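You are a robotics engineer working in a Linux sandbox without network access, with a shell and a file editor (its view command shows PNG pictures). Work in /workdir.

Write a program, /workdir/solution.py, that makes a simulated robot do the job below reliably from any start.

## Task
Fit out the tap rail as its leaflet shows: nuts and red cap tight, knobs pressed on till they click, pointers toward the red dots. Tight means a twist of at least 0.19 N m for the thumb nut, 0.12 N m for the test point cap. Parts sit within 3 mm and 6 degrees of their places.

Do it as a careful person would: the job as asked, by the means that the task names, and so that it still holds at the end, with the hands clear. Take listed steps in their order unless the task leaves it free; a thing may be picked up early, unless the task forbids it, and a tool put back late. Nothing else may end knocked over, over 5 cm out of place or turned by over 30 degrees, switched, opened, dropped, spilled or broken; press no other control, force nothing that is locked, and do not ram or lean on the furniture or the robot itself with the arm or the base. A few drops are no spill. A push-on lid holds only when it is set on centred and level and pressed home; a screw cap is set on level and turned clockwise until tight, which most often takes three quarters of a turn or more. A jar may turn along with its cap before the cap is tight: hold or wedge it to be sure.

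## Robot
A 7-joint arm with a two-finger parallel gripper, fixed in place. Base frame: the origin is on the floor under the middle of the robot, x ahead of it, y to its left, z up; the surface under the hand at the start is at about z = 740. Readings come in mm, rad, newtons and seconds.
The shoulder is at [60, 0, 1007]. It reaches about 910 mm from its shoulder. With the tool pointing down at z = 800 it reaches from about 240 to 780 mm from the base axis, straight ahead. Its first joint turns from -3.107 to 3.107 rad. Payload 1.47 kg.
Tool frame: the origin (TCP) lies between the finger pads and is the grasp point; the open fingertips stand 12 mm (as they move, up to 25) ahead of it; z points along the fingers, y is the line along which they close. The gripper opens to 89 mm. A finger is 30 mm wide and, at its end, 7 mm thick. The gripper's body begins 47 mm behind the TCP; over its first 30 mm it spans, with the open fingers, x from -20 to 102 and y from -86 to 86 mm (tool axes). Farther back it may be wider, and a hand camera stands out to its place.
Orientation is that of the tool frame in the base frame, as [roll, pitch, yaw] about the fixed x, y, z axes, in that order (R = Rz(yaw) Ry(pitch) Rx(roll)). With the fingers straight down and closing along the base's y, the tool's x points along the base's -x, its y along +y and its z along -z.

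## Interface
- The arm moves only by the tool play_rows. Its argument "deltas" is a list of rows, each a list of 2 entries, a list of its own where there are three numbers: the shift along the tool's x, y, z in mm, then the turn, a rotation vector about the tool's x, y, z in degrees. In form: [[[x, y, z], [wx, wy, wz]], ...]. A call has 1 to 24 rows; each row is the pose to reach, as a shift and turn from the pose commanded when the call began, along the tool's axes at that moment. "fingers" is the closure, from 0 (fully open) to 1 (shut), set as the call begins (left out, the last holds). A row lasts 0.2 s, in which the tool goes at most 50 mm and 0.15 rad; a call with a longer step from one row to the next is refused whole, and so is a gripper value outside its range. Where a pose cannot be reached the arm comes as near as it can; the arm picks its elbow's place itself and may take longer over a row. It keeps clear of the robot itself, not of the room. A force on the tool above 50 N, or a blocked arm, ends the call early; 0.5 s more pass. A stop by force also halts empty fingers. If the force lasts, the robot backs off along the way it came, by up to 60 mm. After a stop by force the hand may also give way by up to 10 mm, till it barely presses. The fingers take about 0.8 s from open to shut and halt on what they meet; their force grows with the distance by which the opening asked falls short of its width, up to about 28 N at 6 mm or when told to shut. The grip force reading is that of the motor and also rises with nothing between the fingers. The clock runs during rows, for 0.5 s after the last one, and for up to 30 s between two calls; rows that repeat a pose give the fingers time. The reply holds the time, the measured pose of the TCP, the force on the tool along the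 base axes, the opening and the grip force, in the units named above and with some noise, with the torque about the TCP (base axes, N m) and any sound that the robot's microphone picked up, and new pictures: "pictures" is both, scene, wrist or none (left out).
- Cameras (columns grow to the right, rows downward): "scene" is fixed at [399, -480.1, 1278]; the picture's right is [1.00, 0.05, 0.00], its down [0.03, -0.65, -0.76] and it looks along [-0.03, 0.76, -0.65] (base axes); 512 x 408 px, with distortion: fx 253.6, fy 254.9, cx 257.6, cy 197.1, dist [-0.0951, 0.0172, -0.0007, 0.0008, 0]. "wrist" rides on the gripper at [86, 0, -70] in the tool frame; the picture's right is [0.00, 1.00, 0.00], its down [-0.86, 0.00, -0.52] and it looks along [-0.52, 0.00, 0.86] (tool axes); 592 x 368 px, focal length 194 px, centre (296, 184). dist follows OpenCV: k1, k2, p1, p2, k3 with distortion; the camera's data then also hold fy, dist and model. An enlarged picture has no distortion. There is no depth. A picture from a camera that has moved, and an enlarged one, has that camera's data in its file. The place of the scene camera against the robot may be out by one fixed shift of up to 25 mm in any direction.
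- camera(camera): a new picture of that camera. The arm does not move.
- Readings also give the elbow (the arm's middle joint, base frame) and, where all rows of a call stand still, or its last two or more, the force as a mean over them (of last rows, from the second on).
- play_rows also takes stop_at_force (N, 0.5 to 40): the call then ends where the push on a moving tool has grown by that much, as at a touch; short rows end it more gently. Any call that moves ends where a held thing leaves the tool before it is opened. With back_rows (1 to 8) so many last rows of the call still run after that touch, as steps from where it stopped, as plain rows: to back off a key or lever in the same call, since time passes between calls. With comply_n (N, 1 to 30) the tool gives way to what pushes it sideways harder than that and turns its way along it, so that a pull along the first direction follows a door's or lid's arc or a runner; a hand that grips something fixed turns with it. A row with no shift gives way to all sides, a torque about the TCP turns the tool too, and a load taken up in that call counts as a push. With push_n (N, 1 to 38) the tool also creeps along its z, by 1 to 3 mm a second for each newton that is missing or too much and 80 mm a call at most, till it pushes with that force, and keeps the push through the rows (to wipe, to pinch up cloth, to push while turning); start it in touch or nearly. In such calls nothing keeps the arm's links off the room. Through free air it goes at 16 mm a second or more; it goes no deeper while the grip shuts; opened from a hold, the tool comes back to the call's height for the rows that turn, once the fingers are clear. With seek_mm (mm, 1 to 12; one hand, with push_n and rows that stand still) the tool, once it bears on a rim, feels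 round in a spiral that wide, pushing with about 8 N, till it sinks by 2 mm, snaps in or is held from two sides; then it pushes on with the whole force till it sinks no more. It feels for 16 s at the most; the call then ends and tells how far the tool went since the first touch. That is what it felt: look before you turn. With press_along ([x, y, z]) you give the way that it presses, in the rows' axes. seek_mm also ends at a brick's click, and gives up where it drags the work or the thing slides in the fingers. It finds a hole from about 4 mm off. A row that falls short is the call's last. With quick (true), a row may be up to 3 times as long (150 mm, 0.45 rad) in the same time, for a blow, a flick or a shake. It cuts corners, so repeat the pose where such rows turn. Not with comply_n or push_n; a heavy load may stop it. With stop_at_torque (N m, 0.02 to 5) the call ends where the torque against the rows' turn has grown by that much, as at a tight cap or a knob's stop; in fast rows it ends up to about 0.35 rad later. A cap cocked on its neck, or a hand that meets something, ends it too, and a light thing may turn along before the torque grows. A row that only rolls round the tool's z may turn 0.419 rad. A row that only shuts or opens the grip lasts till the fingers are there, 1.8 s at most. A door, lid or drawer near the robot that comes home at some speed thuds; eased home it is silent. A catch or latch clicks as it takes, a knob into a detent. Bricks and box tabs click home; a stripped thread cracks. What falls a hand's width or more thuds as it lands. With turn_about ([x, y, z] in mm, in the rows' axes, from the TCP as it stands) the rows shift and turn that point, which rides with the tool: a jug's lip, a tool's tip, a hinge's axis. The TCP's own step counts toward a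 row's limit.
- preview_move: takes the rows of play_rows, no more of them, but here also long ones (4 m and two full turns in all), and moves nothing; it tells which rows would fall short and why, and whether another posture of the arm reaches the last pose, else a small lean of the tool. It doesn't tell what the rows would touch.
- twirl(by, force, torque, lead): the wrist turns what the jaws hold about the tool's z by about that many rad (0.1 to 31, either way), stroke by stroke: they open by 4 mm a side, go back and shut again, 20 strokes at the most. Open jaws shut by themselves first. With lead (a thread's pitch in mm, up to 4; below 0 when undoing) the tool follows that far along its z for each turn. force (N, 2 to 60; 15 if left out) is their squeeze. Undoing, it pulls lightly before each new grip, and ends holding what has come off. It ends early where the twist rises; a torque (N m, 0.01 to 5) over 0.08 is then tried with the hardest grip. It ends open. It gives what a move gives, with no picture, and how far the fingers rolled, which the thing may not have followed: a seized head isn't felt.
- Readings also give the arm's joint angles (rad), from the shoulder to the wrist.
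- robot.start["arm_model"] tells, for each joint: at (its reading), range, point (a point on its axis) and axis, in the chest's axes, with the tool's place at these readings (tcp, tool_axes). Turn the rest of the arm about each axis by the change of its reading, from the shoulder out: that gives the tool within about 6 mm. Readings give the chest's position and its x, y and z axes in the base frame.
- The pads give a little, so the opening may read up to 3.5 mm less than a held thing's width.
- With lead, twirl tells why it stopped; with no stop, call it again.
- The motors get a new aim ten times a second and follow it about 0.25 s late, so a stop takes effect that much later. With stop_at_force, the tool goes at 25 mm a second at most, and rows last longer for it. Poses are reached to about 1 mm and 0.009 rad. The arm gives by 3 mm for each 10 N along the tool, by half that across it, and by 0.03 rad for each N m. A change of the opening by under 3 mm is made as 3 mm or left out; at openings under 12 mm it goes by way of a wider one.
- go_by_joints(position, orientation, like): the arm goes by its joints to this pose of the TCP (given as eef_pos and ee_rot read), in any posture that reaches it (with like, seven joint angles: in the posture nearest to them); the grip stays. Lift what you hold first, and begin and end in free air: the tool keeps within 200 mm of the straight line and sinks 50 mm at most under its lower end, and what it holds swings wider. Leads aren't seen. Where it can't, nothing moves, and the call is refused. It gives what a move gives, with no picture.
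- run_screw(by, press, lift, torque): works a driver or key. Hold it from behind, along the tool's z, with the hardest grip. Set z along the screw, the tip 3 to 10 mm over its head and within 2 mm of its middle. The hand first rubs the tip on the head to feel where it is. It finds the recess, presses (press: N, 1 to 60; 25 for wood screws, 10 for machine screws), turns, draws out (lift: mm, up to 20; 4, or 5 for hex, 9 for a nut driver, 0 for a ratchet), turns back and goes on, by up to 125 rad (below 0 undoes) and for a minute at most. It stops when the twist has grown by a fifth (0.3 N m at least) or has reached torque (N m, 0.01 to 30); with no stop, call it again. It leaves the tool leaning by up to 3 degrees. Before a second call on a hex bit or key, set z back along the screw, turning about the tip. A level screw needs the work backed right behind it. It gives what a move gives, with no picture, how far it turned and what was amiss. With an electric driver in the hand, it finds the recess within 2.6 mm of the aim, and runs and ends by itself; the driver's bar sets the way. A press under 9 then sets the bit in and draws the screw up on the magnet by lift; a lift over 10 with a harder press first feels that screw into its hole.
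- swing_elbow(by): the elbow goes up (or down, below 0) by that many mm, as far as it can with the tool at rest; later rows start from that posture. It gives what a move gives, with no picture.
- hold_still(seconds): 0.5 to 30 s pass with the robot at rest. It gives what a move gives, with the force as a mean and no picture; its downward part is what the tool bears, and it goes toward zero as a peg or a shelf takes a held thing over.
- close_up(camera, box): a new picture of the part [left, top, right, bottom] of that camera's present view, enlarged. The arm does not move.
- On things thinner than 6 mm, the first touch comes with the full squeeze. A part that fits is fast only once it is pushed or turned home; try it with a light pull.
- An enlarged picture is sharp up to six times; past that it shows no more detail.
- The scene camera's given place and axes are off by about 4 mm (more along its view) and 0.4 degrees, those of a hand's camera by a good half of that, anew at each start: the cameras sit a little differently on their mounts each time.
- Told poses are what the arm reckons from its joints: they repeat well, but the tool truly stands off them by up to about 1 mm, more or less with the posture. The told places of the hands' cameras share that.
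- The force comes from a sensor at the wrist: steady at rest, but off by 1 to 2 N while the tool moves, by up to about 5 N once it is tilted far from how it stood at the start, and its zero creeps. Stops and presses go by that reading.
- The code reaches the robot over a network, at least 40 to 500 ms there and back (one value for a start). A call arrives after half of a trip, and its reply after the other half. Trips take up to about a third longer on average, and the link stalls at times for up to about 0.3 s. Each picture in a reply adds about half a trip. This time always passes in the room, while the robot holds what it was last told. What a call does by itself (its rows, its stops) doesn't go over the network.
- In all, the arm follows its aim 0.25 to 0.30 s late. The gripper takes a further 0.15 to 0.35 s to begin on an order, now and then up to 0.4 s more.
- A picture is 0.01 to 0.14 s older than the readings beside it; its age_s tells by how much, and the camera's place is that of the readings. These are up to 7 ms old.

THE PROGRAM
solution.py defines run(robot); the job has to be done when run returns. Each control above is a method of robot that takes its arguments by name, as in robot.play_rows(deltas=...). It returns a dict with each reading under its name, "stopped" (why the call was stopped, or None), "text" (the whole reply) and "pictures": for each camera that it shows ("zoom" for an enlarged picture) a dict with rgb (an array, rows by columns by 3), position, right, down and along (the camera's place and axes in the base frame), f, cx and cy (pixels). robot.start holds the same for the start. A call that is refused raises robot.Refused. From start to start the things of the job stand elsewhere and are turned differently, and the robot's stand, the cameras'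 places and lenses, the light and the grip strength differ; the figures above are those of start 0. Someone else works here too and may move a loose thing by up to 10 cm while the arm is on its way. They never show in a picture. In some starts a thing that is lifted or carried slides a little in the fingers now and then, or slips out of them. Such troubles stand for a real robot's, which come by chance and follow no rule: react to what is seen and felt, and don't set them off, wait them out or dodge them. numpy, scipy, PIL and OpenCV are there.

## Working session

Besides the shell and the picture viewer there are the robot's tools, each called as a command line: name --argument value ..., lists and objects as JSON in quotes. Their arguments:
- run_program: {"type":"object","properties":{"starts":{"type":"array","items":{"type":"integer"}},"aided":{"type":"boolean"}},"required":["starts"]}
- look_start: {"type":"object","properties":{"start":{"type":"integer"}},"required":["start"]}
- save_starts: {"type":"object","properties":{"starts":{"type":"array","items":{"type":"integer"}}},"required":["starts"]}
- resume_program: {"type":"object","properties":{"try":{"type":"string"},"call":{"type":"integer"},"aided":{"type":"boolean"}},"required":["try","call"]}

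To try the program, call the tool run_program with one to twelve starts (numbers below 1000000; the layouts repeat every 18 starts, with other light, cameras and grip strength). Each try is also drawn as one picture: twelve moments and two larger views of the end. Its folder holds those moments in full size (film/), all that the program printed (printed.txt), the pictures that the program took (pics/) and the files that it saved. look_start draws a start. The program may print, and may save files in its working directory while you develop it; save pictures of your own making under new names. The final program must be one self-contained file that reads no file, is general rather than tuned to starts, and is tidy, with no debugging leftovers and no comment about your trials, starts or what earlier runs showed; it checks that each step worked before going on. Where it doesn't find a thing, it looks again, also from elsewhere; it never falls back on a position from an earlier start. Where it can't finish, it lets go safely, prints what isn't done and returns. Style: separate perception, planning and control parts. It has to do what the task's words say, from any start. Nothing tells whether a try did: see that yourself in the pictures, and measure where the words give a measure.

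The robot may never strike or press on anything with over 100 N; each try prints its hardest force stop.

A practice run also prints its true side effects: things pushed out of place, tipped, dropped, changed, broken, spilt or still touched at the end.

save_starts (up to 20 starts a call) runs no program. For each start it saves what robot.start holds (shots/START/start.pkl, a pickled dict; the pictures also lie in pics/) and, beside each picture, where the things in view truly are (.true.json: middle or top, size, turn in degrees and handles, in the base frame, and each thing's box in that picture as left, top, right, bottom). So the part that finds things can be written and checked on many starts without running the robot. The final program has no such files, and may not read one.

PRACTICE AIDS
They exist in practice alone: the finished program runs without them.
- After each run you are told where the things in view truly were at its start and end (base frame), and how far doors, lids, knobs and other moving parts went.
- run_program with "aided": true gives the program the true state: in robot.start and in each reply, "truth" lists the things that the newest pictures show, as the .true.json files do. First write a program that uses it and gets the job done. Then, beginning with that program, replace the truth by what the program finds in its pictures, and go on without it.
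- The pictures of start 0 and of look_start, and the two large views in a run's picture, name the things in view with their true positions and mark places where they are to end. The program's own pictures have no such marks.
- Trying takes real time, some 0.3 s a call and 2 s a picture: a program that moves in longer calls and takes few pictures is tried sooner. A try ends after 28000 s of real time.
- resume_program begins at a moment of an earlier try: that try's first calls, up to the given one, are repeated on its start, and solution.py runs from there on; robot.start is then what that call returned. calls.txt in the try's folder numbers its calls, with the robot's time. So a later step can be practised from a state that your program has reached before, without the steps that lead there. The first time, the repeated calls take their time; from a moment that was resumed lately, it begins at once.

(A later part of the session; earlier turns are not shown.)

View /workdir/tmp/a.png

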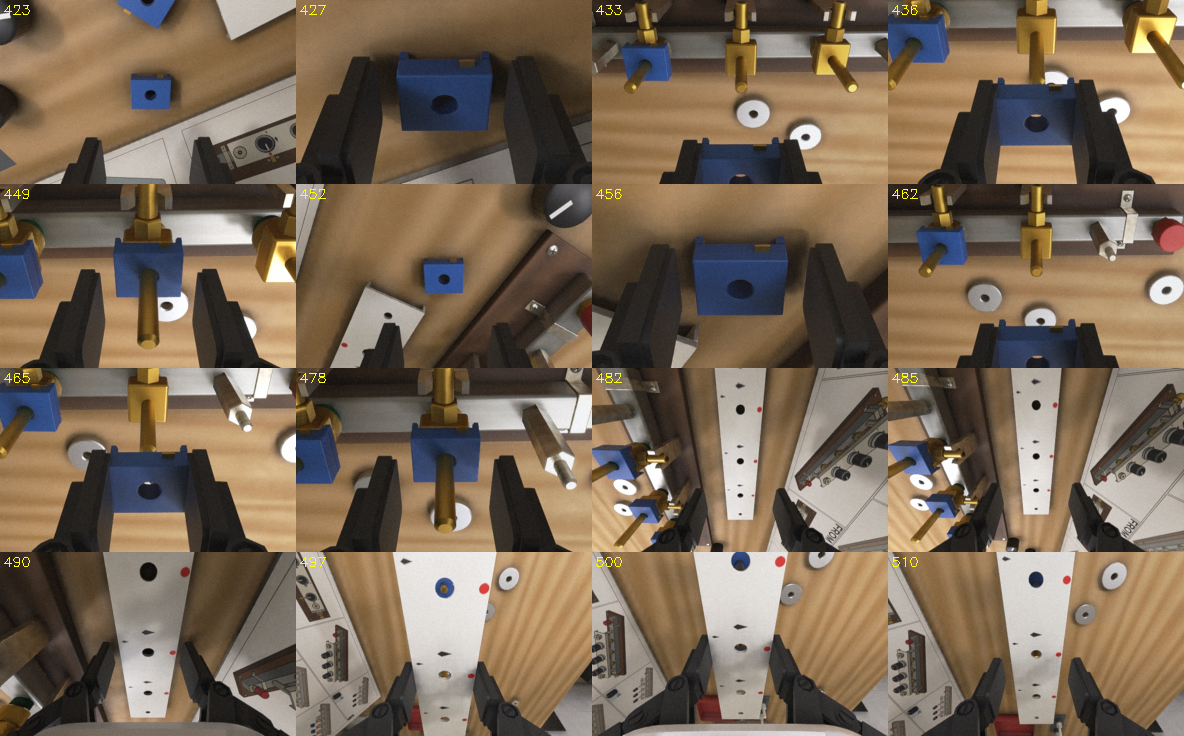

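```bash
cd /workdir; ls; wc -l src/*; cat src/00_head.py src/10_solids.py src/12_things.py
```

```text
core.py
dev.py
devrun.py
exp.py
lastpics
lib0.py
lib1.py
mkcore
mkexp
mont.py
pics
py
runs
shots
solution.py
src
start0
tmp
   83 src/00_head.py
  153 src/10_solids.py
   82 src/12_things.py
  185 src/20_view.py
  112 src/24_rail.py
  163 src/26_parts.py
  141 src/30_arm_model.py
  143 src/34_plans.py
  126 src/40_arm.py
  182 src/44_job.py
 1370 total
"""Fits out the tap rail as its leaflet shows.

Order: red cap, three seals, three taps, three spark switches, the control
panel, two thumb nuts, three bezels, three knobs.

The file has five parts: geometry, the shapes of the things, perception,
planning and control.  Lengths are in mm, angles in rad, forces in N.
"""
from copy import copy
from dataclasses import dataclass
from functools import cached_property

import cv2
import numpy as np
from scipy.optimize import least_squares
from scipy.spatial.transform import Rotation

# =============================================================================
# Geometry
# =============================================================================

UP = np.array([0.0, 0.0, 1.0])
DEG = np.pi / 180


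def unit(v):
    return v / np.maximum(np.linalg.norm(v, axis=-1, keepdims=True), 1e-9)


def wrap(angle, period=2 * np.pi):
    return (angle + period / 2) % period - period / 2


def turn(rotvec):
    return cv2.Rodrigues(np.array(rotvec, float))[0]


def rotvec_of(matrix):
    return Rotation.from_matrix(matrix).as_rotvec()


def heading(angle):
    return np.array([np.cos(angle), np.sin(angle), 0.0])


class Pose:
    """A rigid placement: origin p, axes in the columns of R."""

    def __init__(self, p=(0, 0, 0), R=None):
        self.p = np.array(p, float)
        self.R = np.eye(3) if R is None else np.array(R, float)

    @staticmethod
    def upright(p, yaw=0.0):
        return Pose(p, turn(UP * yaw))

    def __matmul__(self, other):
        return Pose(self.p + self.R @ other.p, self.R @ other.R)

    def inverse(self):
        return Pose(-self.R.T @ self.p, self.R.T)

    def to_world(self, points):
        return np.asarray(points, float) @ self.R.T + self.p

    def to_local(self, points):
        return (np.asarray(points, float) - self.p) @ self.R

    def shifted(self, shift):
        return Pose(self.p + shift, self.R)

    def raised(self, height):
        return self.shifted(UP * height)

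    @property
    def yaw(self):
        return np.arctan2(self.R[1, 0], self.R[0, 0])

    @property
    def tilt(self):
        return np.arccos(np.clip(self.R[2, 2], -1, 1))


# =============================================================================
# Shapes
# =============================================================================


def polyline_samples(corners, step):
    """Points and tangents along an open polyline, leaving out its corners."""
    points, tangents = [], []
    for a, b in zip(corners[:-1], corners[1:]):
        n = max(1, int(round(np.linalg.norm(b - a) / step)))
        points.append(a + np.outer((np.arange(n) + 0.5) / n, b - a))
        tangents.append(np.tile(unit(b - a), (n, 1)))
    return np.vstack(points), np.vstack(tangents)


def circle_samples(radius, z, step):
    n = max(12, int(2 * np.pi * radius / step))
    t = np.arange(n) * 2 * np.pi / n
    c, s = np.cos(t), np.sin(t)
    return np.c_[radius * c, radius * s, np.full(n, z)], np.c_[-s, c, np.zeros(n)]


def joined(samples):
    return tuple(np.vstack(x) for x in zip(*samples))


class Lathe:
    """A turned solid.  outer and bore list (radius, z) with z rising."""

    def __init__(self, outer, bore=None, at=Pose(), smooth=()):
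        self.outer, self.at = np.array(outer, float), at
        self.bore = None if bore is None else np.array(bore, float)
        rims = [rim for i, rim in enumerate(outer) if i not in smooth] + list(bore or [])
        self.rims = [rim for rim in rims if rim[0] > 0]

    def edges(self, eye, step):
        found = [circle_samples(r, z, step) for r, z in self.rims]
        distance, bearing = np.hypot(*eye[:2]), np.arctan2(eye[1], eye[0])
        for (r0, z0), (r1, z1) in zip(self.outer[:-1], self.outer[1:]):
            if z1 - z0 < 2:
                continue
            grazing = (r0 + (r1 - r0) * (eye[2] - z0) / (z1 - z0)) / max(distance, 1e-6)
            for side in (-1, 1) if abs(grazing) < 1 else ():
                out = heading(bearing + side * np.arccos(grazing))
                found.append(polyline_samples([out * r0 + UP * z0, out * r1 + UP * z1], step))
        return joined(found)

    def holds(self, points, skin):
        r, z = np.hypot(points[..., 0], points[..., 1]), points[..., 2]
        inside = (z > self.outer[0, 1] + skin) & (z < self.outer[-1, 1] - skin)
        inside &= r < np.interp(z, self.outer[:, 1], self.outer[:, 0]) - skin
        if self.bore is not None:
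            inside &= r > np.interp(z, self.bore[:, 1], self.bore[:, 0], -1, -1) + skin
        return inside


class Prism:
    """A convex outline (counter-clockwise) drawn out from z0 to z1."""

    def __init__(self, outline, z0, z1, at=Pose()):
        self.outline, self.z0, self.z1, self.at = np.array(outline, float), z0, z1, at
        sides = unit(np.roll(self.outline, -1, 0) - self.outline)
        self.normals = np.c_[sides[:, 1], -sides[:, 0]]
        self.offsets = (self.normals * self.outline).sum(1)

    def edges(self, eye, step):
        ring = np.vstack([self.outline, self.outline[:1]])
        found = [polyline_samples(np.c_[ring, np.full(len(ring), z)], step) for z in (self.z0, self.z1)]
        if self.z1 - self.z0 > 2:
            found += [polyline_samples(np.array([[x, y, self.z0], [x, y, self.z1]]), step)
                      for x, y in self.outline]
        return joined(found)

    def holds(self, points, skin):
        inside = (points[..., 2] > self.z0 + skin) & (points[..., 2] < self.z1 - skin)
        return inside & (points[..., :2] @ self.normals.T < self.offsets - skin).all(-1)


class Mark:
    """A closed outline printed on a face: it shows, and hides nothing."""

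    def __init__(self, outline, z, at=Pose()):
        ring = np.array(list(outline) + [outline[0]], float)
        self.ring, self.at = np.c_[ring, np.full(len(ring), z)], at

    def edges(self, eye, step):
        return polyline_samples(self.ring, step)

    def holds(self, points, skin):
        return np.zeros(points.shape[:-1], bool)


def rectangle(x0, x1, y0, y1):
    return [(x0, y0), (x1, y0), (x1, y1), (x0, y1)]


def polygon(radius, sides, phase=0.0, x=0.0, y=0.0):
    t = phase + np.arange(sides) * 2 * np.pi / sides
    return list(zip(x + radius * np.cos(t), y + radius * np.sin(t)))


def box(x0, x1, y0, y1, z0, z1, at=Pose()):
    return Prism(rectangle(x0, x1, y0, y1), z0, z1, at)


class Shape:
    """A thing made of solids, each at its place in the thing's frame."""

    RAY_STEPS = np.r_[0.5, 1, 1.5, 2.2, 3:20:1.5, 20:90:3.0]

    def __init__(self, solids, step=1.2):
        self.solids, self.step = solids, step

    def holds(self, points, skin=0.0):
        inside = np.zeros(points.shape[:-1], bool)
        for solid in self.solids:
            inside |= solid.holds(solid.at.to_local(points), skin)
        return inside

    def hides(self, points, eye, skin=0.15):
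        rays = points[:, None] + unit(eye - points)[:, None] * self.RAY_STEPS[:, None]
        return self.holds(rays, skin).any(1)

    def visible_edges(self, eye, coarseness=1.0):
        """Points on the edges that the eye sees, and their tangents."""
        found = []
        for solid in self.solids:
            points, tangents = solid.edges(solid.at.to_local(eye), self.step * coarseness)
            found.append((solid.at.to_world(points), tangents @ solid.at.R.T))
        points, tangents = joined(found)
        seen = ~self.hides(points, eye)
        return points[seen], tangents[seen]

    def placed(self, pose):
        """The solids of this shape, moved to a pose."""
        solids = [copy(solid) for solid in self.solids]
        for solid in solids:
            solid.at = pose @ solid.at
        return solids

    @cached_property
    def summits(self):
        """Points that cover the shape's upper surface."""
        found = []
        for solid in self.solids:
            rims = solid.edges(1000 * UP, 2.0)[0]
            low, high = rims.min(0), rims.max(0)
            x, y = np.meshgrid(np.arange(low[0], high[0], 4.0), np.arange(low[1], high[1], 4.0))
            top = np.c_[x.ravel(), y.ravel(), np.full(x.size, high[2] - 0.1)]
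            found.append(solid.at.to_world(np.vstack([rims, top[solid.holds(top, 0)]])))
        return np.vstack(found)


# The rail's frame: origin on the bench under the middle nipple, x toward the
# test point, y toward the forks.  A part's frame: origin in the middle of its
# foot, axes as the rail's once the part is fitted.

TAP_XS = (-70.0, 0.0, 70.0)
POST_XS = (-112.0, 122.0)
TEST_POINT_X = 178.0
BOARD = box(-175, 205, -35, 52.5, 0, 10)
TUBE = box(-160, 194, -11.5, 11.5, 10, 32)
ALONG_Y = turn([-np.pi / 2, 0, 0])


def nipple(x):
    return [Lathe([(4.35, 32), (4.35, 49.6), (3.0, 51.3)], [(2.05, 51.3)], Pose([x, 0, 0]))]


def fork(x):
    return [box(x - 11, x + 11, 30, 36, 10, 52.5), box(x - 11, x - 5.3, 30, 36, 52.5, 66),
            box(x + 5.3, x + 11, 30, 36, 52.5, 66)]


def post(x):
    return [Prism(polygon(7.55, 6, np.pi / 6), 32, 77.7, Pose([x, 0, 0])),
            Lathe([(2.85, 77.7), (2.85, 91.4), (2.05, 92.2)], at=Pose([x, 0, 0]))]


def test_point(x):
    return [Prism(polygon(10.2, 6, np.pi / 6), 32, 41, Pose([x, 0, 0])),
            Lathe([(4.9, 41), (4.9, 49.2), (3.95, 50.2)], at=Pose([x, 0, 0]))]


RAIL = Shape([BOARD, TUBE, *test_point(TEST_POINT_X), *post(POST_XS[0]), *post(POST_XS[1]),
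              *(solid for x in TAP_XS for solid in nipple(x) + fork(x))], step=2.5)
RAIL_PINS = Shape([*test_point(TEST_POINT_X), *post(POST_XS[0]), *post(POST_XS[1]),
                   *(solid for x in TAP_XS for solid in nipple(x))], step=0.8)

CAP = Shape([Lathe([(11.6, 0.1), (11.6, 14.4), (10.8, 15.2)], smooth=[1])], 0.8)
SEAL = Shape([Lathe([(9, 0.4), (9, 7.3), (8.4, 8)], [(4.85, 0), (4.85, 7.35), (5.5, 8)])], 0.7)
TAP_BODY = Shape([Lathe([(11.7, 0), (11.7, 12.3)]), box(-11.6, 11.6, -12.5, 12.5, 12.3, 25.5),
                  Lathe([(3.9, 25.5), (3.9, 70.9), (2.5, 72.3)])])
TAP = Shape([*TAP_BODY.solids,
             Prism(polygon(7, 6, np.pi / 6), 12.5, 22.6, Pose([0, 0, 18.1], ALONG_Y)),
             Lathe([(4.35, 22.6), (4.35, 40.6)], [(2.2, 40.6)], Pose([0, 0, 18.1], ALONG_Y))])
SWITCH = Shape([box(-15.35, 15.35, -12.85, 12.85, 3.9, 12.85), Mark(polygon(4.65, 20), 12.85),
                box(-15.35, -13.4, -12.85, 12.85, 0, 3.9), box(13.4, 15.35, -12.85, 12.85, 0, 3.9)], 0.9)
PANEL = Shape([box(-130, 140, -27, 27, 8, 10.5), box(-130, 140, -27, -25, 0, 8), box(-130, 140, 25, 27, 0, 8),
               *(Mark(polygon(5.65, 20, 0, x), 10.5) for x in TAP_XS),
               *(Mark(polygon(3.7, 16, 0, x), 10.5) for x in POST_XS),
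               *(Mark(polygon(3.0, 12, 0, x, 23.35), 10.5) for x in TAP_XS)], 4.0)
NUT = Shape([Lathe([(7.5, 0), (7.5, 5.4), (13, 5.41), (13, 13.35), (12.35, 14)],
                   [(3.3, 0), (3.3, 13.35), (3.95, 14)])], 0.8)
BEZEL = Shape([Lathe([(18.5, 0.8), (18.5, 6.8), (17.5, 8)], [(4.6, 0), (4.6, 6.8), (5.45, 8)])], 1.0)
KNOB_BODY = Shape([Lathe([(17, 0.2), (17, 24.1), (15.2, 25.3)], smooth=[2])], 1.0)
KNOB = Shape(KNOB_BODY.solids + [Mark(rectangle(-1.45, 1.45, 0.8, 15.2), 26)], 1.0)



@dataclass(frozen=True, eq=False)
class Kind:
    """A sort of loose part."""

    name: str
    shape: Shape
    colour: str
    face: float      # height of the face by which it is found
    radius: float    # of that face
    height: float
    period: float    # the turn after which it looks the same, 0 if round
    sure: float = 0.53  # the share of its edges that has to show


CAPS = Kind("red cap", CAP, "red", 15, 11.2, 15.2, 0, 0.4)
SEALS = Kind("seal", SEAL, "green", 8, 8.8, 8, 0)
TAPS = Kind("tap", TAP, "brass", 22, 13, 72.3, 2 * np.pi, 0.3)
SWITCHES = Kind("spark switch", SWITCH, "blue", 12.85, 14, 12.85, np.pi)
PANELS = Kind("control panel", PANEL, "grey", 10.5, 27, 10.5, 2 * np.pi)
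NUTS = Kind("thumb nut", NUT, "grey", 14, 12.7, 14, 0)
BEZELS = Kind("bezel", BEZEL, "grey", 8, 18, 8, 0)
KNOBS = Kind("knob", KNOB, "grey", 24.5, 16.6, 26, 2 * np.pi)
KINDS = (CAPS, SEALS, TAPS, SWITCHES, PANELS, NUTS, BEZELS, KNOBS)
```

```bash
cd /workdir; cat src/20_view.py src/24_rail.py
```

```text
# =============================================================================
# Perception
# =============================================================================


def told_pose(picture):
    axes = np.c_[picture["right"], picture["down"], picture["along"]]
    return Pose(picture["position"], Rotation.from_matrix(axes).as_matrix())


class View:
    """A picture with the pose of its camera (x right, y down, z along the view).

    screens lists the shapes, with their poses, that stand in front of what is looked for.
    """

    def __init__(self, picture, camera=None, tool=None):
        self.rgb = np.asarray(picture["rgb"])
        self.camera, self.tool = camera or told_pose(picture), tool
        self.f = picture["f"]
        self.centre = np.array([picture["cx"], picture["cy"]]) - 0.5
        self.size = np.array(self.rgb.shape[1::-1])
        self.screens = []

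    def project(self, points):
        local = self.camera.to_local(points)
        return self.centre + self.f * local[..., :2] / np.maximum(local[..., 2:], 1.0)

    def shows(self, pixels, border=3):
        return ((pixels > border) & (pixels < self.size - 1 - border)).all(-1)

    def on_level(self, pixels, z):
        """Where the rays through these pixels meet the level z."""
        flat = (np.asarray(pixels, float) - self.centre) / self.f
        rays = np.concatenate([flat, np.ones(flat.shape[:-1] + (1,))], -1) @ self.camera.R.T
        return self.camera.p + rays * (z - self.camera.p[2]) / np.minimum(rays[..., 2:], -1e-3)

    def colours(self, points):
        return sample(self.smooth, self.project(points))

    @cached_property
    def smooth(self):
        return cv2.GaussianBlur(self.rgb.astype(np.float32), (0, 0), 1.2)

    @cached_property
    def edges(self):
        return EdgeMap(self.rgb)


def sample(image, pixels):
    """Bilinear samples of an image at pixels of any shape."""
    shape = pixels.shape[:-1]
    flat = pixels.reshape(-1, 2).astype(np.float32)
    padded = np.resize(flat, (-(-len(flat) // 1024) * 1024, 2)).reshape(-1, 1024, 2)
    values = cv2.remap(image, padded, None, cv2.INTER_LINEAR, borderMode=cv2.BORDER_REPLICATE)
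    return values.reshape((-1,) + image.shape[2:])[:len(flat)].reshape(shape + image.shape[2:])


class EdgeMap:
    """Colour gradients of a picture, in units of its grain."""

    BINS = 12
    CLEAR = 4.0

    def __init__(self, rgb):
        image = cv2.GaussianBlur(np.sqrt(rgb.astype(np.float32) + 6), (0, 0), 1.1)
        self.gx = cv2.Sobel(image, cv2.CV_32F, 1, 0)
        self.gy = cv2.Sobel(image, cv2.CV_32F, 0, 1)
        grain = np.percentile(np.sqrt((self.gx ** 2 + self.gy ** 2).sum(2)), 40) + 0.1
        self.gx /= grain
        self.gy /= grain
        self._maps = {}

    def strength(self, across, along):
        """0 to 1: how clearly a gradient marks an edge that runs the expected way."""
        clear = np.maximum(across - 2 * along, 0)
        return clear / (clear + self.CLEAR ** 2)

    def crossings(self, pixels, normals, reach, keep=5):
        """The edges met along each normal: their offsets in pixels and their strengths."""
        offsets = np.arange(-reach - 1, reach + 1.1, 0.5)
        tangents = np.c_[-normals[:, 1], normals[:, 0]]
        line = pixels[:, None] + normals[:, None] * offsets[:, None]
        strip = line[:, :, None] + tangents[:, None, None] * np.array([-2.0, 0, 2])[:, None]
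        gx, gy = sample(self.gx, strip).mean(2), sample(self.gy, strip).mean(2)
        nx, ny = normals[:, 0, None, None], normals[:, 1, None, None]
        across = ((gx * nx + gy * ny) ** 2).sum(2)
        along = ((gy * nx - gx * ny) ** 2).sum(2)
        before, here, after = across[:, :-2], across[:, 1:-1], across[:, 2:]
        weight = self.strength(here, along[:, 1:-1]) * ((here > before) & (here >= after))
        where = offsets[1:-1] + 0.25 * (after - before) / np.maximum(2 * here - before - after, 1e-6)
        best = np.argsort(-weight, 1)[:, :keep]
        return np.take_along_axis(where, best, 1), np.take_along_axis(weight, best, 1)

    def by_direction(self, blur):
        """One map of nearby edge strength for each direction of the normal."""
        if blur not in self._maps:
            maps = []
            disc = cv2.getStructuringElement(cv2.MORPH_ELLIPSE, (2 * blur - 1, 2 * blur - 1))
            for angle in np.arange(self.BINS) * np.pi / self.BINS:
                c, s = np.float32(np.cos(angle)), np.float32(np.sin(angle))
                plain = self.strength(((self.gx * c + self.gy * s) ** 2).sum(2),
                                      ((self.gy * c - self.gx * s) ** 2).sum(2))
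                maps.append(cv2.GaussianBlur(cv2.dilate(plain, disc), (0, 0), 0.7 * blur))
            self._maps[blur] = np.pad(np.array(maps), ((0, 0), (1, 1), (1, 1)))
        return self._maps[blur]


def outline_in(view, shape, pose, coarseness=1.0):
    """A shape's visible edge points (in its frame), their pixels and the normals there."""
    points, tangents = shape.visible_edges(pose.to_local(view.camera.p), coarseness)
    world = pose.to_world(points)
    pixels = view.project(world)
    along = unit(view.project(pose.to_world(points + 0.1 * tangents)) - pixels)
    keep = view.shows(pixels)
    for screen, place in view.screens:
        keep &= ~screen.hides(place.to_local(world), place.to_local(view.camera.p), -0.5)
    return points[keep], pixels[keep], np.c_[-along[:, 1], along[:, 0]][keep]


def search(view, shape, poses, shifts):
    """Tries each pose with each shift.  Returns (score, pose) of each pose's best shift, best first."""
    spacing = np.sort(np.linalg.norm(shifts - shifts[len(shifts) // 2], axis=1))[min(1, len(shifts) - 1)]
    scale = view.f / np.linalg.norm(poses[0].p - view.camera.p)
    maps = view.edges.by_direction(int(np.clip(round(0.5 * spacing * scale), 1, 6)))
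    results = []
    for pose in poses:
        points, _, normals = outline_in(view, shape, pose, 1.5)
        if len(points) < 12:
            continue
        bins = np.round(np.arctan2(normals[:, 1], normals[:, 0]) / np.pi * EdgeMap.BINS).astype(int)
        pixels = view.project(pose.to_world(points) + shifts[:, None])
        u, v = np.moveaxis(np.clip(np.round(pixels).astype(int) + 1, 0, view.size + 1), -1, 0)
        scores = maps[bins % EdgeMap.BINS, v, u].mean(1)
        results.append((scores.max(), pose.shifted(shifts[scores.argmax()])))
    return sorted(results, key=lambda result: -result[0])


def grid(first, second, reach, step):
    """Shifts that fill a square spanned by two directions."""
    n = int(np.ceil(reach / step))
    a, b = np.meshgrid(*[np.arange(-n, n + 1) * step] * 2)
    return np.outer(a.ravel(), first) + np.outer(b.ravel(), second)


def refine(views, shape, pose, slack, axes=np.eye(3), prior=None, blur=3.0):
    """Pulls a shape's edges onto those in the views.  Returns (share of edges matched, pose).

    slack gives the spread about prior for three shifts (mm) and three turns (rad) along axes.
    """
    prior = prior or pose
    slack = np.maximum(slack, 1e-5)
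    matched = 0.0
    for widths in (np.geomspace(blur, 1.5, 5), np.geomspace(1.5, 0.9, 5)):
        data = []
        for view in views:
            points, pixels, normals = outline_in(view, shape, pose)
            if len(points):
                data.append((view, points, pixels, normals,
                             *view.edges.crossings(pixels, normals, np.ceil(2.5 * widths[0]))))
        if not data:
            return 0.0, pose
        for width in widths:
            off_prior = np.r_[axes.T @ (pose.p - prior.p), axes.T @ rotvec_of(pose.R @ prior.R.T)]
            stiffness, pull, hits = np.diag(slack ** -2.0), -off_prior / slack ** 2, []
            for view, points, pixels, normals, offsets, strengths in data:
                world = pose.to_world(points)
                now = view.project(world)
                gaps = offsets - ((now - pixels) * normals).sum(1)[:, None]
                near = strengths * np.exp(-0.5 * (gaps / width) ** 2)
                share = near / (near.sum(1, keepdims=True) + 0.25)
                nudges = [np.broadcast_to(a, world.shape) for a in axes.T]
                nudges += [np.cross(a, world - pose.p) for a in axes.T]
                jacobian = np.stack([((view.project(world + 1e-3 * n) - now) * normals).sum(1)
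                                     for n in nudges], 1) / 1e-3
                trust = 0.15 / width ** 2
                stiffness = stiffness + trust * jacobian.T @ (jacobian * share.sum(1)[:, None])
                pull = pull + trust * jacobian.T @ (share * gaps).sum(1)
                hits.append((strengths * np.exp(-0.5 * (gaps / 1.5) ** 2)).max(1))
            step = np.linalg.solve(stiffness, pull)
            pose = Pose(pose.p + axes @ step[:3], turn(axes @ step[3:]) @ pose.R)
            matched = np.concatenate(hits).mean()
    return matched, pose


class Plan:
    """A square grid of cells over the bench, in the axes of a pose."""

    def __init__(self, frame, xs, ys, cell):
        self.frame, self.cell = frame, cell
        x, y = np.meshgrid(np.arange(*xs, cell), np.arange(*ys, cell))
        self.points = frame.to_world(np.stack([x, y, np.zeros_like(x)], -1))

    @staticmethod
    def under(view, frame, cell):
        """The grid over the piece of bench that a view shows."""
        middle = frame.to_local(view.on_level(view.size / 2, frame.p[2]))
        corners = frame.to_local(view.on_level(view.size * np.array([(0, 0), (1, 0), (0, 1), (1, 1)]), frame.p[2]))
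        low, high = np.maximum(corners.min(0), middle - 380), np.minimum(corners.max(0), middle + 380)
        return Plan(frame, (low[0], high[0]), (low[1], high[1]), cell)

    def picture(self, view, height=0.0):
        """The view as it falls on the level at this height, and where it covers the grid."""
        points = self.points + UP * height
        pixels = view.project(points)
        covered = view.shows(pixels) & (view.camera.to_local(points)[..., 2] > 10)
        fine = self.cell * view.f / abs(view.camera.p[2] - points[0, 0, 2])
        smooth = cv2.GaussianBlur(view.rgb.astype(np.float32), (0, 0), max(0.6, 0.35 * fine))
        return sample(smooth, pixels), covered


def tints(rgb):
    """Log brightness, redness (red over green) and yellowness (green over blue)."""
    red, green, blue = np.moveaxis(np.log(rgb + 4.0), -1, 0)
    return (red + green + blue) / 3, red - green, green - blue


def guess_rails(view, bench_z, count=3):
    """Likely poses of the rail: long dark boards with bare wood on both sides."""
    plan = Plan(Pose([0, 0, bench_z]), (-950, 950), (-950, 950), 6.0)
    rgb, covered = plan.picture(view, 10)
    light, red, yellow = tints(rgb)
    wood = ((red > 0.18) & (red < 0.5) & (yellow > 0.3) & (yellow < 0.85) & covered).astype(np.float32)
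    around = cv2.blur(light * wood, (41, 41)) / (cv2.blur(wood, (41, 41)) + 1e-3)
    dark = np.clip((around - light) / 0.4, 0, 1) * covered
    u, v = np.meshgrid(*[np.arange(-36, 37) * plan.cell] * 2)
    found = []
    for yaw in np.arange(0, 180, 4) * DEG:
        along, across = u * np.cos(yaw) + v * np.sin(yaw), v * np.cos(yaw) - u * np.sin(yaw)

        def mean(image, inside):
            return cv2.filter2D(image.astype(np.float32), -1, (inside / inside.sum()).astype(np.float32))

        long = abs(along) < 190
        score = mean(dark, long & (abs(across) < 44)) - mean(dark, (abs(along) < 215) & (abs(across) < 70)) * 0.8
        for side in (-1, 1):
            score *= np.maximum(mean(wood * (1 - dark), long & (abs(side * across - 62) < 14)), 0) ** 0.5
        best = np.unravel_index(score.argmax(), score.shape)
        found.append((score[best], plan.points[best], yaw))
    guesses = []
    for score, middle, yaw in sorted(found, key=lambda f: -f[0]):
        if len(guesses) < count and all(np.linalg.norm(middle - g.p) > 80 for g in guesses):
            guesses.append(Pose.upright(middle, yaw))
    return guesses


def fit_rail(view, guess):
    """The rail's pose from a view from above, given a rough guess of its middle.  Returns (score, pose)."""
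    board_middle = np.append(BOARD.outline.mean(0), 0)
    poses = [Pose.upright(guess.p - turn(UP * yaw) @ board_middle, yaw)
             for flip in (0, np.pi) for yaw in guess.yaw + flip + np.arange(-8, 9, 2) * DEG]
    results = search(view, RAIL, poses, grid(heading(guess.yaw), heading(guess.yaw + np.pi / 2), 70, 4))
    if not results:
        return 0.0, guess
    fits = [refine([view], RAIL, pose, np.array([8, 8, 3, 0, 0, 0.1]), blur=4) for _, pose in results[:3]]
    return max(fits, key=lambda fit: fit[0])


def calibrate(views, rail):
    """Finds how the camera sits off its assumed place, from the nipples seen from several sides.

    Returns the camera's error, the rail's pose and the misfit that is left (mm).
    """
    sightings = []
    for view in views:
        across = view.camera.R
        results = search(view, RAIL, [rail], grid(across[:, 0], across[:, 1], 12, 1.0))
        if not results:
            continue
        _, seen = refine([view], RAIL, results[0][1], np.array([2, 2, 3, 0.005, 0.005, 0.01]), across, blur=4)
        for x in TAP_XS:
            tip = np.array([x, 0, 51.3])
            if view.shows(view.project(seen.to_world(tip)), 25):
                score, pose = refine([view], Shape(nipple(x), 0.6), seen, np.array([1, 1, 0, 0, 0, 0]), across)
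                if score > 0.35:
                    sightings.append((view, tip, view.project(pose.to_world(tip))))
    if len(sightings) < 8:
        return Pose(), rail, np.inf
    spread = np.array([2.5] * 3 + [0.005] * 3 + [10, 10, 10, 0.001, 0.001, 0.05])

    def unpack(values):
        v = values * spread
        return Pose(v[:3], turn(v[3:6])), Pose(rail.p + v[6:9], turn(v[9:]) @ rail.R)

    def misfits(values):
        error, pose = unpack(values)
        gaps = []
        for view, tip, pixel in sightings:
            local = (view.camera @ error).to_local(pose.to_world(tip))
            gaps.append(local[:2] - (pixel - view.centre) / view.f * local[2])
        return np.r_[np.ravel(gaps) / 0.2, values]

    best = least_squares(misfits, np.zeros(12), loss="soft_l1", f_scale=1.5)
    error, pose = unpack(best.x)
    return error, Pose.upright(pose.p, pose.yaw), 0.2 * np.percentile(abs(best.fun[:-12]), 75)
```

```bash
cd /workdir; cat src/26_parts.py src/30_arm_model.py
```

```text
# Redness and yellowness of each colour, counted from those of the bench's wood.
COLOURS = {"wood": (0, 0), "brass": (0.04, 0.5), "blue": (-0.55, -0.8), "green": (-0.62, 0.03),
           "grey": (-0.21, -0.33), "red": (0.75, -0.27)}


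def wood_tint(views):
    _, red, yellow = tints(np.vstack([view.rgb[::4, ::4].reshape(-1, 3) for view in views]).astype(np.float32))
    woody = (red > 0.12) & (red < 0.55) & (yellow > 0.22) & (yellow < 0.95)
    return np.array([np.median(red[woody]), np.median(yellow[woody])])


def has_colour(rgb, colour, wood):
    _, red, yellow = tints(rgb)
    distances = [(red - wood[0] - r) ** 2 + (yellow - wood[1] - y) ** 2 for r, y in COLOURS.values()]
    return np.argmin(distances, 0) == list(COLOURS).index(colour)


def kernel_mean(image, inside):
    return cv2.filter2D(image.astype(np.float32), -1, (inside / inside.sum()).astype(np.float32),
                        borderType=cv2.BORDER_CONSTANT)


def peaks(score, spacing, least, most):
    """Cells of the highest local maxima."""
    top = cv2.dilate(score, np.ones((2 * spacing + 1,) * 2, np.uint8))
    cells = np.argwhere((score >= top) & (score > least))
    return sorted(map(tuple, cells), key=lambda cell: -score[cell])[:most]


@dataclass(eq=False)
class Part:
    kind: Kind
    pose: Pose
    score: float = 0.0


class PartFinder:
    """Finds loose parts that stand on the bench."""

    def __init__(self, rail, wood):
        self.rail, self.wood = rail, wood

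    def off_board(self, points, margin=0.0):
        return ~BOARD.holds(self.rail.to_local(points) * [1, 1, 0] + 5 * UP, -margin)

    def spots(self, kind, view):
        """Places where something of the kind's colour and size stands."""
        plan = Plan.under(view, self.rail, 1.5)
        rgb, covered = plan.picture(view, kind.face)
        n = int(kind.radius / plan.cell) + 2
        u, v = np.meshgrid(*[np.arange(-n, n + 1) * plan.cell] * 2)
        share = kernel_mean(has_colour(rgb, kind.colour, self.wood) & covered, np.hypot(u, v) < kind.radius)
        rim = abs(np.hypot(u, v) - kind.radius) < 0.6 * plan.cell
        way = np.round(np.arctan2(v, u) / np.pi * EdgeMap.BINS).astype(int) % EdgeMap.BINS
        maps = EdgeMap(rgb).by_direction(1)[:, 1:-1, 1:-1] * covered
        votes = np.mean([kernel_mean(maps[i], rim & (way == i)) for i in np.unique(way[rim])], 0)
        score = share * (votes if kind.colour == "grey" else 0.3 + votes) * self.off_board(plan.points)
        return [Pose(plan.points[cell], self.rail.R) for cell in peaks(score.astype(np.float32), n, 0.2, 8)]

    def panel_spots(self, views):
        plan = Plan(self.rail, (-700, 700), (-550, 400), 4.0)
        grey = np.zeros(plan.points.shape[:2], np.float32)
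        for view in views:
            rgb, covered = plan.picture(view, PANELS.face)
            grey = np.maximum(grey, has_colour(rgb, "grey", self.wood) & covered)
        u, v = np.meshgrid(*[np.arange(-42, 43) * plan.cell] * 2)
        yaws, scores = np.arange(0, 180, 3) * DEG, []
        for yaw in yaws:
            along, across = abs(u * np.cos(yaw) + v * np.sin(yaw)), abs(v * np.cos(yaw) - u * np.sin(yaw))
            inside = (along < 135) & (across < 27)
            scores.append(kernel_mean(grey, inside) - kernel_mean(grey, (along < 155) & (across < 45) & ~inside))
        best = np.max(scores, 0) * self.off_board(plan.points)
        return [Pose.upright(plan.points[cell], self.rail.yaw + yaws[np.argmax(scores, 0)[cell]])
                for cell in peaks(best.astype(np.float32), 15, 0.45, 2)]

    def fit(self, kind, views, guess, reach, turns):
        """The best upright pose near a guess, tried with each of these turns."""
        shape = KNOB_BODY if kind is KNOBS else kind.shape
        view = min(views, key=lambda v: np.linalg.norm(v.project(guess.p) / v.size - [0.5, 0.45]))
        poses = [Pose.upright(guess.p, guess.yaw + t) for t in ([0] if kind is KNOBS else turns)]
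        results = search(view, shape, poses, grid(*self.rail.R.T[:2], reach, reach / 8))
        if kind is TAPS:
            results.sort(key=lambda result: -result[0] - 0.4 * self.outlet_shows(view, result[1]))
        slack = np.array([4, 4, 0.7, 0, 0, 0.2 if kind.period and kind is not KNOBS else 0])
        fits = [refine(views, shape, pose, slack) for _, pose in results[:2]]
        score, pose = max(fits, key=lambda fit: fit[0], default=(0.0, guess))
        if kind is KNOBS:
            yaw, contrast = pointer_of(view, pose)
            score, pose = score * (contrast > 0.45), Pose.upright(pose.p, yaw)
        return Part(kind, pose, score)

    def outlet_shows(self, view, pose):
        """The share of a tap's outlet that is brass in the view; what the tap hides counts half."""
        points = np.array([(x, y, 20.0) for x in (-2, 2) for y in range(24, 40, 2)])
        hidden = TAP_BODY.hides(points, pose.to_local(view.camera.p), -2.0)
        return np.where(hidden, 0.5, has_colour(view.colours(pose.to_world(points)), "brass", self.wood)).mean()

    def stands_free(self, part, view):
        """Whether bare bench or mat shows round most of a part."""
        ring = np.array([heading(a) for a in np.arange(36) * 10 * DEG]) * (part.kind.radius + 7)
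        rgb = view.colours(part.pose.p + ring + part.kind.face * UP)
        light = tints(rgb)[0]
        even = abs(light - np.median(light)) < 0.08
        return (has_colour(rgb, "wood", self.wood) | has_colour(rgb, "grey", self.wood) & even).mean() > 0.55

    def find(self, kinds, views):
        """The parts of these kinds that the views show, surest first."""
        found = []
        for kind in kinds:
            if kind is PANELS:
                turns = np.array([-2, 0, 2, 178, 180, 182]) * DEG
                found += [self.fit(kind, views, spot, 16, turns) for spot in self.panel_spots(views)]
                continue
            turns = np.arange(0, kind.period or 0.1, 12 * DEG)
            for view in views:
                fits = [self.fit(kind, [view], spot, 8 if kind is TAPS else 5, turns)
                        for spot in self.spots(kind, view)]
                found += [part for part in fits if self.stands_free(part, view)]
        parts = []
        for part in sorted(found, key=lambda part: -part.score - 0.25 * (part.kind is KNOBS)):
            if part.score > part.kind.sure and not any(overlap(part, other) for other in parts):
                parts.append(part)
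        return parts

    def clutter(self, views, parts):
        """Points on top of all that is neither bench, rail nor part, taken as higher the wider it is."""
        plan = Plan(self.rail, (-650, 600), (-500, 450), 5.0)
        bare = ~self.off_board(plan.points, 10)
        for view in views:
            rgb, covered = plan.picture(view)
            bare |= covered & has_colour(rgb, "wood", self.wood)
        for part in parts:
            bare |= footprint_distance(part, plan.points) < 5 + 0.6 * part.kind.face
        taken = cv2.morphologyEx((~bare).astype(np.uint8), cv2.MORPH_OPEN, np.ones((3, 3), np.uint8))
        depth = cv2.distanceTransform(taken, cv2.DIST_L2, 3) * plan.cell
        keep = (depth > 0) & (depth < 130)
        return plan.points[keep] + np.outer(15 + 2 * depth[keep], UP)


def footprint_distance(part, points):
    """How far points lie beside a part."""
    local = part.pose.to_local(points)
    if part.kind is PANELS:
        local[..., 0] = np.maximum(abs(local[..., 0] - 5) - 115, 0)
    return np.hypot(local[..., 0], local[..., 1]) - part.kind.radius


def overlap(first, second):
    return min(footprint_distance(first, second.pose.p) - 0.7 * second.kind.radius,
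               footprint_distance(second, first.pose.p) - 0.7 * first.kind.radius) < 0


def pointer_of(view, pose):
    """The heading of a knob's pointer, and how much lighter it is than the knob."""
    angles = np.arange(0, 360, 1.5) * DEG
    rays = np.array([heading(a) for a in angles])[:, None] * np.arange(4, 14)[:, None]
    light = np.sort(tints(view.colours(pose.p + KNOBS.height * UP + rays))[0], 1)[:, :7].mean(1)
    contrast = light - np.median(light)
    near = abs(wrap(angles - angles[contrast.argmax()])) < 25 * DEG
    weight = np.maximum(contrast - 0.5 * contrast.max(), 0) * near
    return np.angle((weight * np.exp(1j * angles)).sum()) - np.pi / 2, contrast.max()


# =============================================================================
# Planning
# =============================================================================

FULL_GAP = 88.8
CAMERA_IN_TOOL = np.array([86.0, 0.0, -70.0])


def tool_down(yaw, lean=0.0):
    """Tool axes with the camera toward yaw; a positive lean points the fingers that way too."""
    x = heading(yaw)
    return np.c_[x, np.cross(-UP, x), -UP] @ turn([0, lean, 0])


def tip_ahead(gap):
    """How far the fingertips stand ahead of the TCP; they swing on an arc."""
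    return np.sqrt(53.0 ** 2 - ((gap - 19) / 2) ** 2) - 27.8


def hand_boxes(gap):
    """The hand as boxes (x from, x to, |y| from, |y| to, z of the front face) that reach back."""
    half, tip = gap / 2, tip_ahead(gap)
    elbow_y, elbow_z = np.interp(gap, [0, 22, 62, 89], [53, 63, 79, 87]), np.interp(
        gap, [0, 22, 40, 62, 89], [-37, -42, -47, -55, -66])
    boxes = [(-16, 16, half, half + 7, tip), (-9, 9, half, half + 14, tip - 9),
             (-15, 15, half - 2, half + 17, tip - 39), (-22, 32, 0, 51, -47), (-38, 38, 0, 51, -105),
             (-57, 0, 0, 18, -79), (72, 112, 0, 15, -65), (0, 80, 0, 12, -86), (-70, 70, 0, 70, -160)]
    for share in np.arange(6) / 6:
        boxes.append((-8, 8, half, half + 18 + (share + 1 / 6) * (elbow_y - half - 18),
                      tip - 43 + share * (elbow_z - tip + 43)))
    return np.array(boxes, float)


def hand_clearance(points, tool, gap):
    """Least distance from the hand to these points, below zero where one lies inside it."""
    x, y, z = tool.to_local(points).T
    near = (abs(x) < 170) & (abs(y) < 150)
    if not near.any():
        return 60.0
    x, y, z = x[near, None], abs(y[near, None]), z[near, None]
    x0, x1, y0, y1, front = hand_boxes(gap).T
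    outside = np.stack([np.maximum(x0 - x, x - x1), np.maximum(np.where(y0 > 0, y0 - y, -99), y - y1), z - front])
    distance = np.linalg.norm(np.maximum(outside, 0), axis=0) + np.minimum(outside.max(0), 0)
    return min(60.0, distance.min())


def finger_screen(gap):
    """The fingers as a shape, to tell what they hide from the camera."""
    half, tip = gap / 2, tip_ahead(gap)
    solids = []
    for side in (-1, 1):
        for x, thick, back, front in ((16, 7, 40, 0), (9, 14, 45, 9), (15, 18, 70, 39)):
            y0, y1 = sorted((side * (half + 1), side * (half + thick)))
            solids.append(box(-x, x, y0, y1, tip - back, tip - front))
    return Shape(solids)


class Kinematics:
    """The arm as the robot describes it, kept in one upright posture."""

    EASY = np.array([(-2.9, 2.9), (-0.55, 1.9), (-1, 1), (0.62, 2.9), (-2.9, 2.9), (0.2, 2.9), (-2.9, 2.9)])

    def __init__(self, start):
        model = start["arm_model"]
        chest = Pose(start["chest position"], np.transpose(start["chest axes"]))
        self.rest = np.array(model["at"])
        self.points = chest.to_world(model["point"])
        self.axes = unit(np.array(model["axis"]) @ chest.R.T)
        self.tool = tool_pose(start)
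        self.shoulder = self.points[0]

    def bearing(self, point):
        return np.arctan2(*(point - self.shoulder)[1::-1])

    def radius(self, point):
        return np.hypot(*(point - self.shoulder)[:2])

    def forward(self, joints):
        """The tool's pose and its Jacobian."""
        link, points, axes = Pose(), [], []
        for point, axis, angle in zip(self.points, self.axes, joints - self.rest):
            points.append(link.to_world(point))
            axes.append(link.R @ axis)
            spin = turn(axis * angle)
            link = link @ Pose(point - spin @ point, spin)
        tool = link @ self.tool
        return tool, np.vstack([np.cross(axes, tool.p - np.array(points)).T, np.transpose(axes)])

    def solve(self, goal):
        """Joint angles for a tool pose, or None where it is out of comfortable reach."""
        wrist = goal.p - 247 * goal.R[:, 2]
        if np.linalg.norm(wrist - self.shoulder) > 740:
            return None
        bearing = self.bearing(wrist)
        joints = np.array([bearing, 0.3, 0, 1.5, 0, 1.3, wrap(bearing - goal.yaw)])
        for _ in range(25):
            tool, jacobian = self.forward(joints)
            error = np.r_[(goal.p - tool.p) / 300, cv2.Rodrigues(goal.R @ tool.R.T)[0].ravel()]
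            if abs(error).max() < 5e-4:
                joints[6] = wrap(joints[6])
                return joints if ((joints > self.EASY[:, 0]) & (joints < self.EASY[:, 1])).all() else None
            jacobian[:3] /= 300
            jacobian[:, 2] = 0
            step = jacobian.T @ np.linalg.solve(jacobian @ jacobian.T + 1e-4 * np.eye(6), error)
            joints = joints + step * min(1, 0.5 / abs(step).max())
        return None

    def sweep(self, start, start_joints, goal, goal_joints):
        """Tool poses for rows that go round the shoulder and keep the wrist off its stop."""
        swing = wrap(self.bearing(goal.p) - self.bearing(start.p))
        roll = swing - (goal_joints[6] - start_joints[6])
        roll += wrap(goal.yaw - start.yaw - roll)
        lean = rotvec_of(turn(-UP * roll) @ goal.R @ start.R.T)
        count = int(max(abs(swing) * 750 + np.linalg.norm(goal.p - start.p), 350 * (abs(roll) + np.linalg.norm(lean))) / 45) + 1
        poses = []
        for share in np.arange(1, count + 1) / count:
            radius = (1 - share) * self.radius(start.p) + share * self.radius(goal.p)
            point = self.shoulder + radius * heading(self.bearing(start.p) + share * swing)
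            point[2] = (1 - share) * start.p[2] + share * goal.p[2]
            poses.append(Pose(point, turn(UP * roll * share) @ turn(lean * share) @ start.R))
        return poses


def between(start, goal, step=40.0):
    """Tool poses for the rows of a straight move; none if there is no way to go."""
    spin = rotvec_of(goal.R @ start.R.T)
    count = int(np.ceil(max(np.linalg.norm(goal.p - start.p) / step, np.linalg.norm(spin) / 0.13) - 1e-3))
    return [Pose(start.p + share * (goal.p - start.p), turn(share * spin) @ start.R)
            for share in np.arange(1, count + 1) / max(count, 1)]


def tool_pose(reading):
    return Pose(reading["eef_pos"], Rotation.from_euler("xyz", reading["ee_rot"]).as_matrix())


def viewpoint(target, axes, distance, sight):
    """The tool pose that puts the target this far from the camera, at the angle sight from the tool's z."""
    line = np.array([-np.sin(sight), 0, np.cos(sight)])
    return Pose(target - axes @ (CAMERA_IN_TOOL + distance * line), axes)
```

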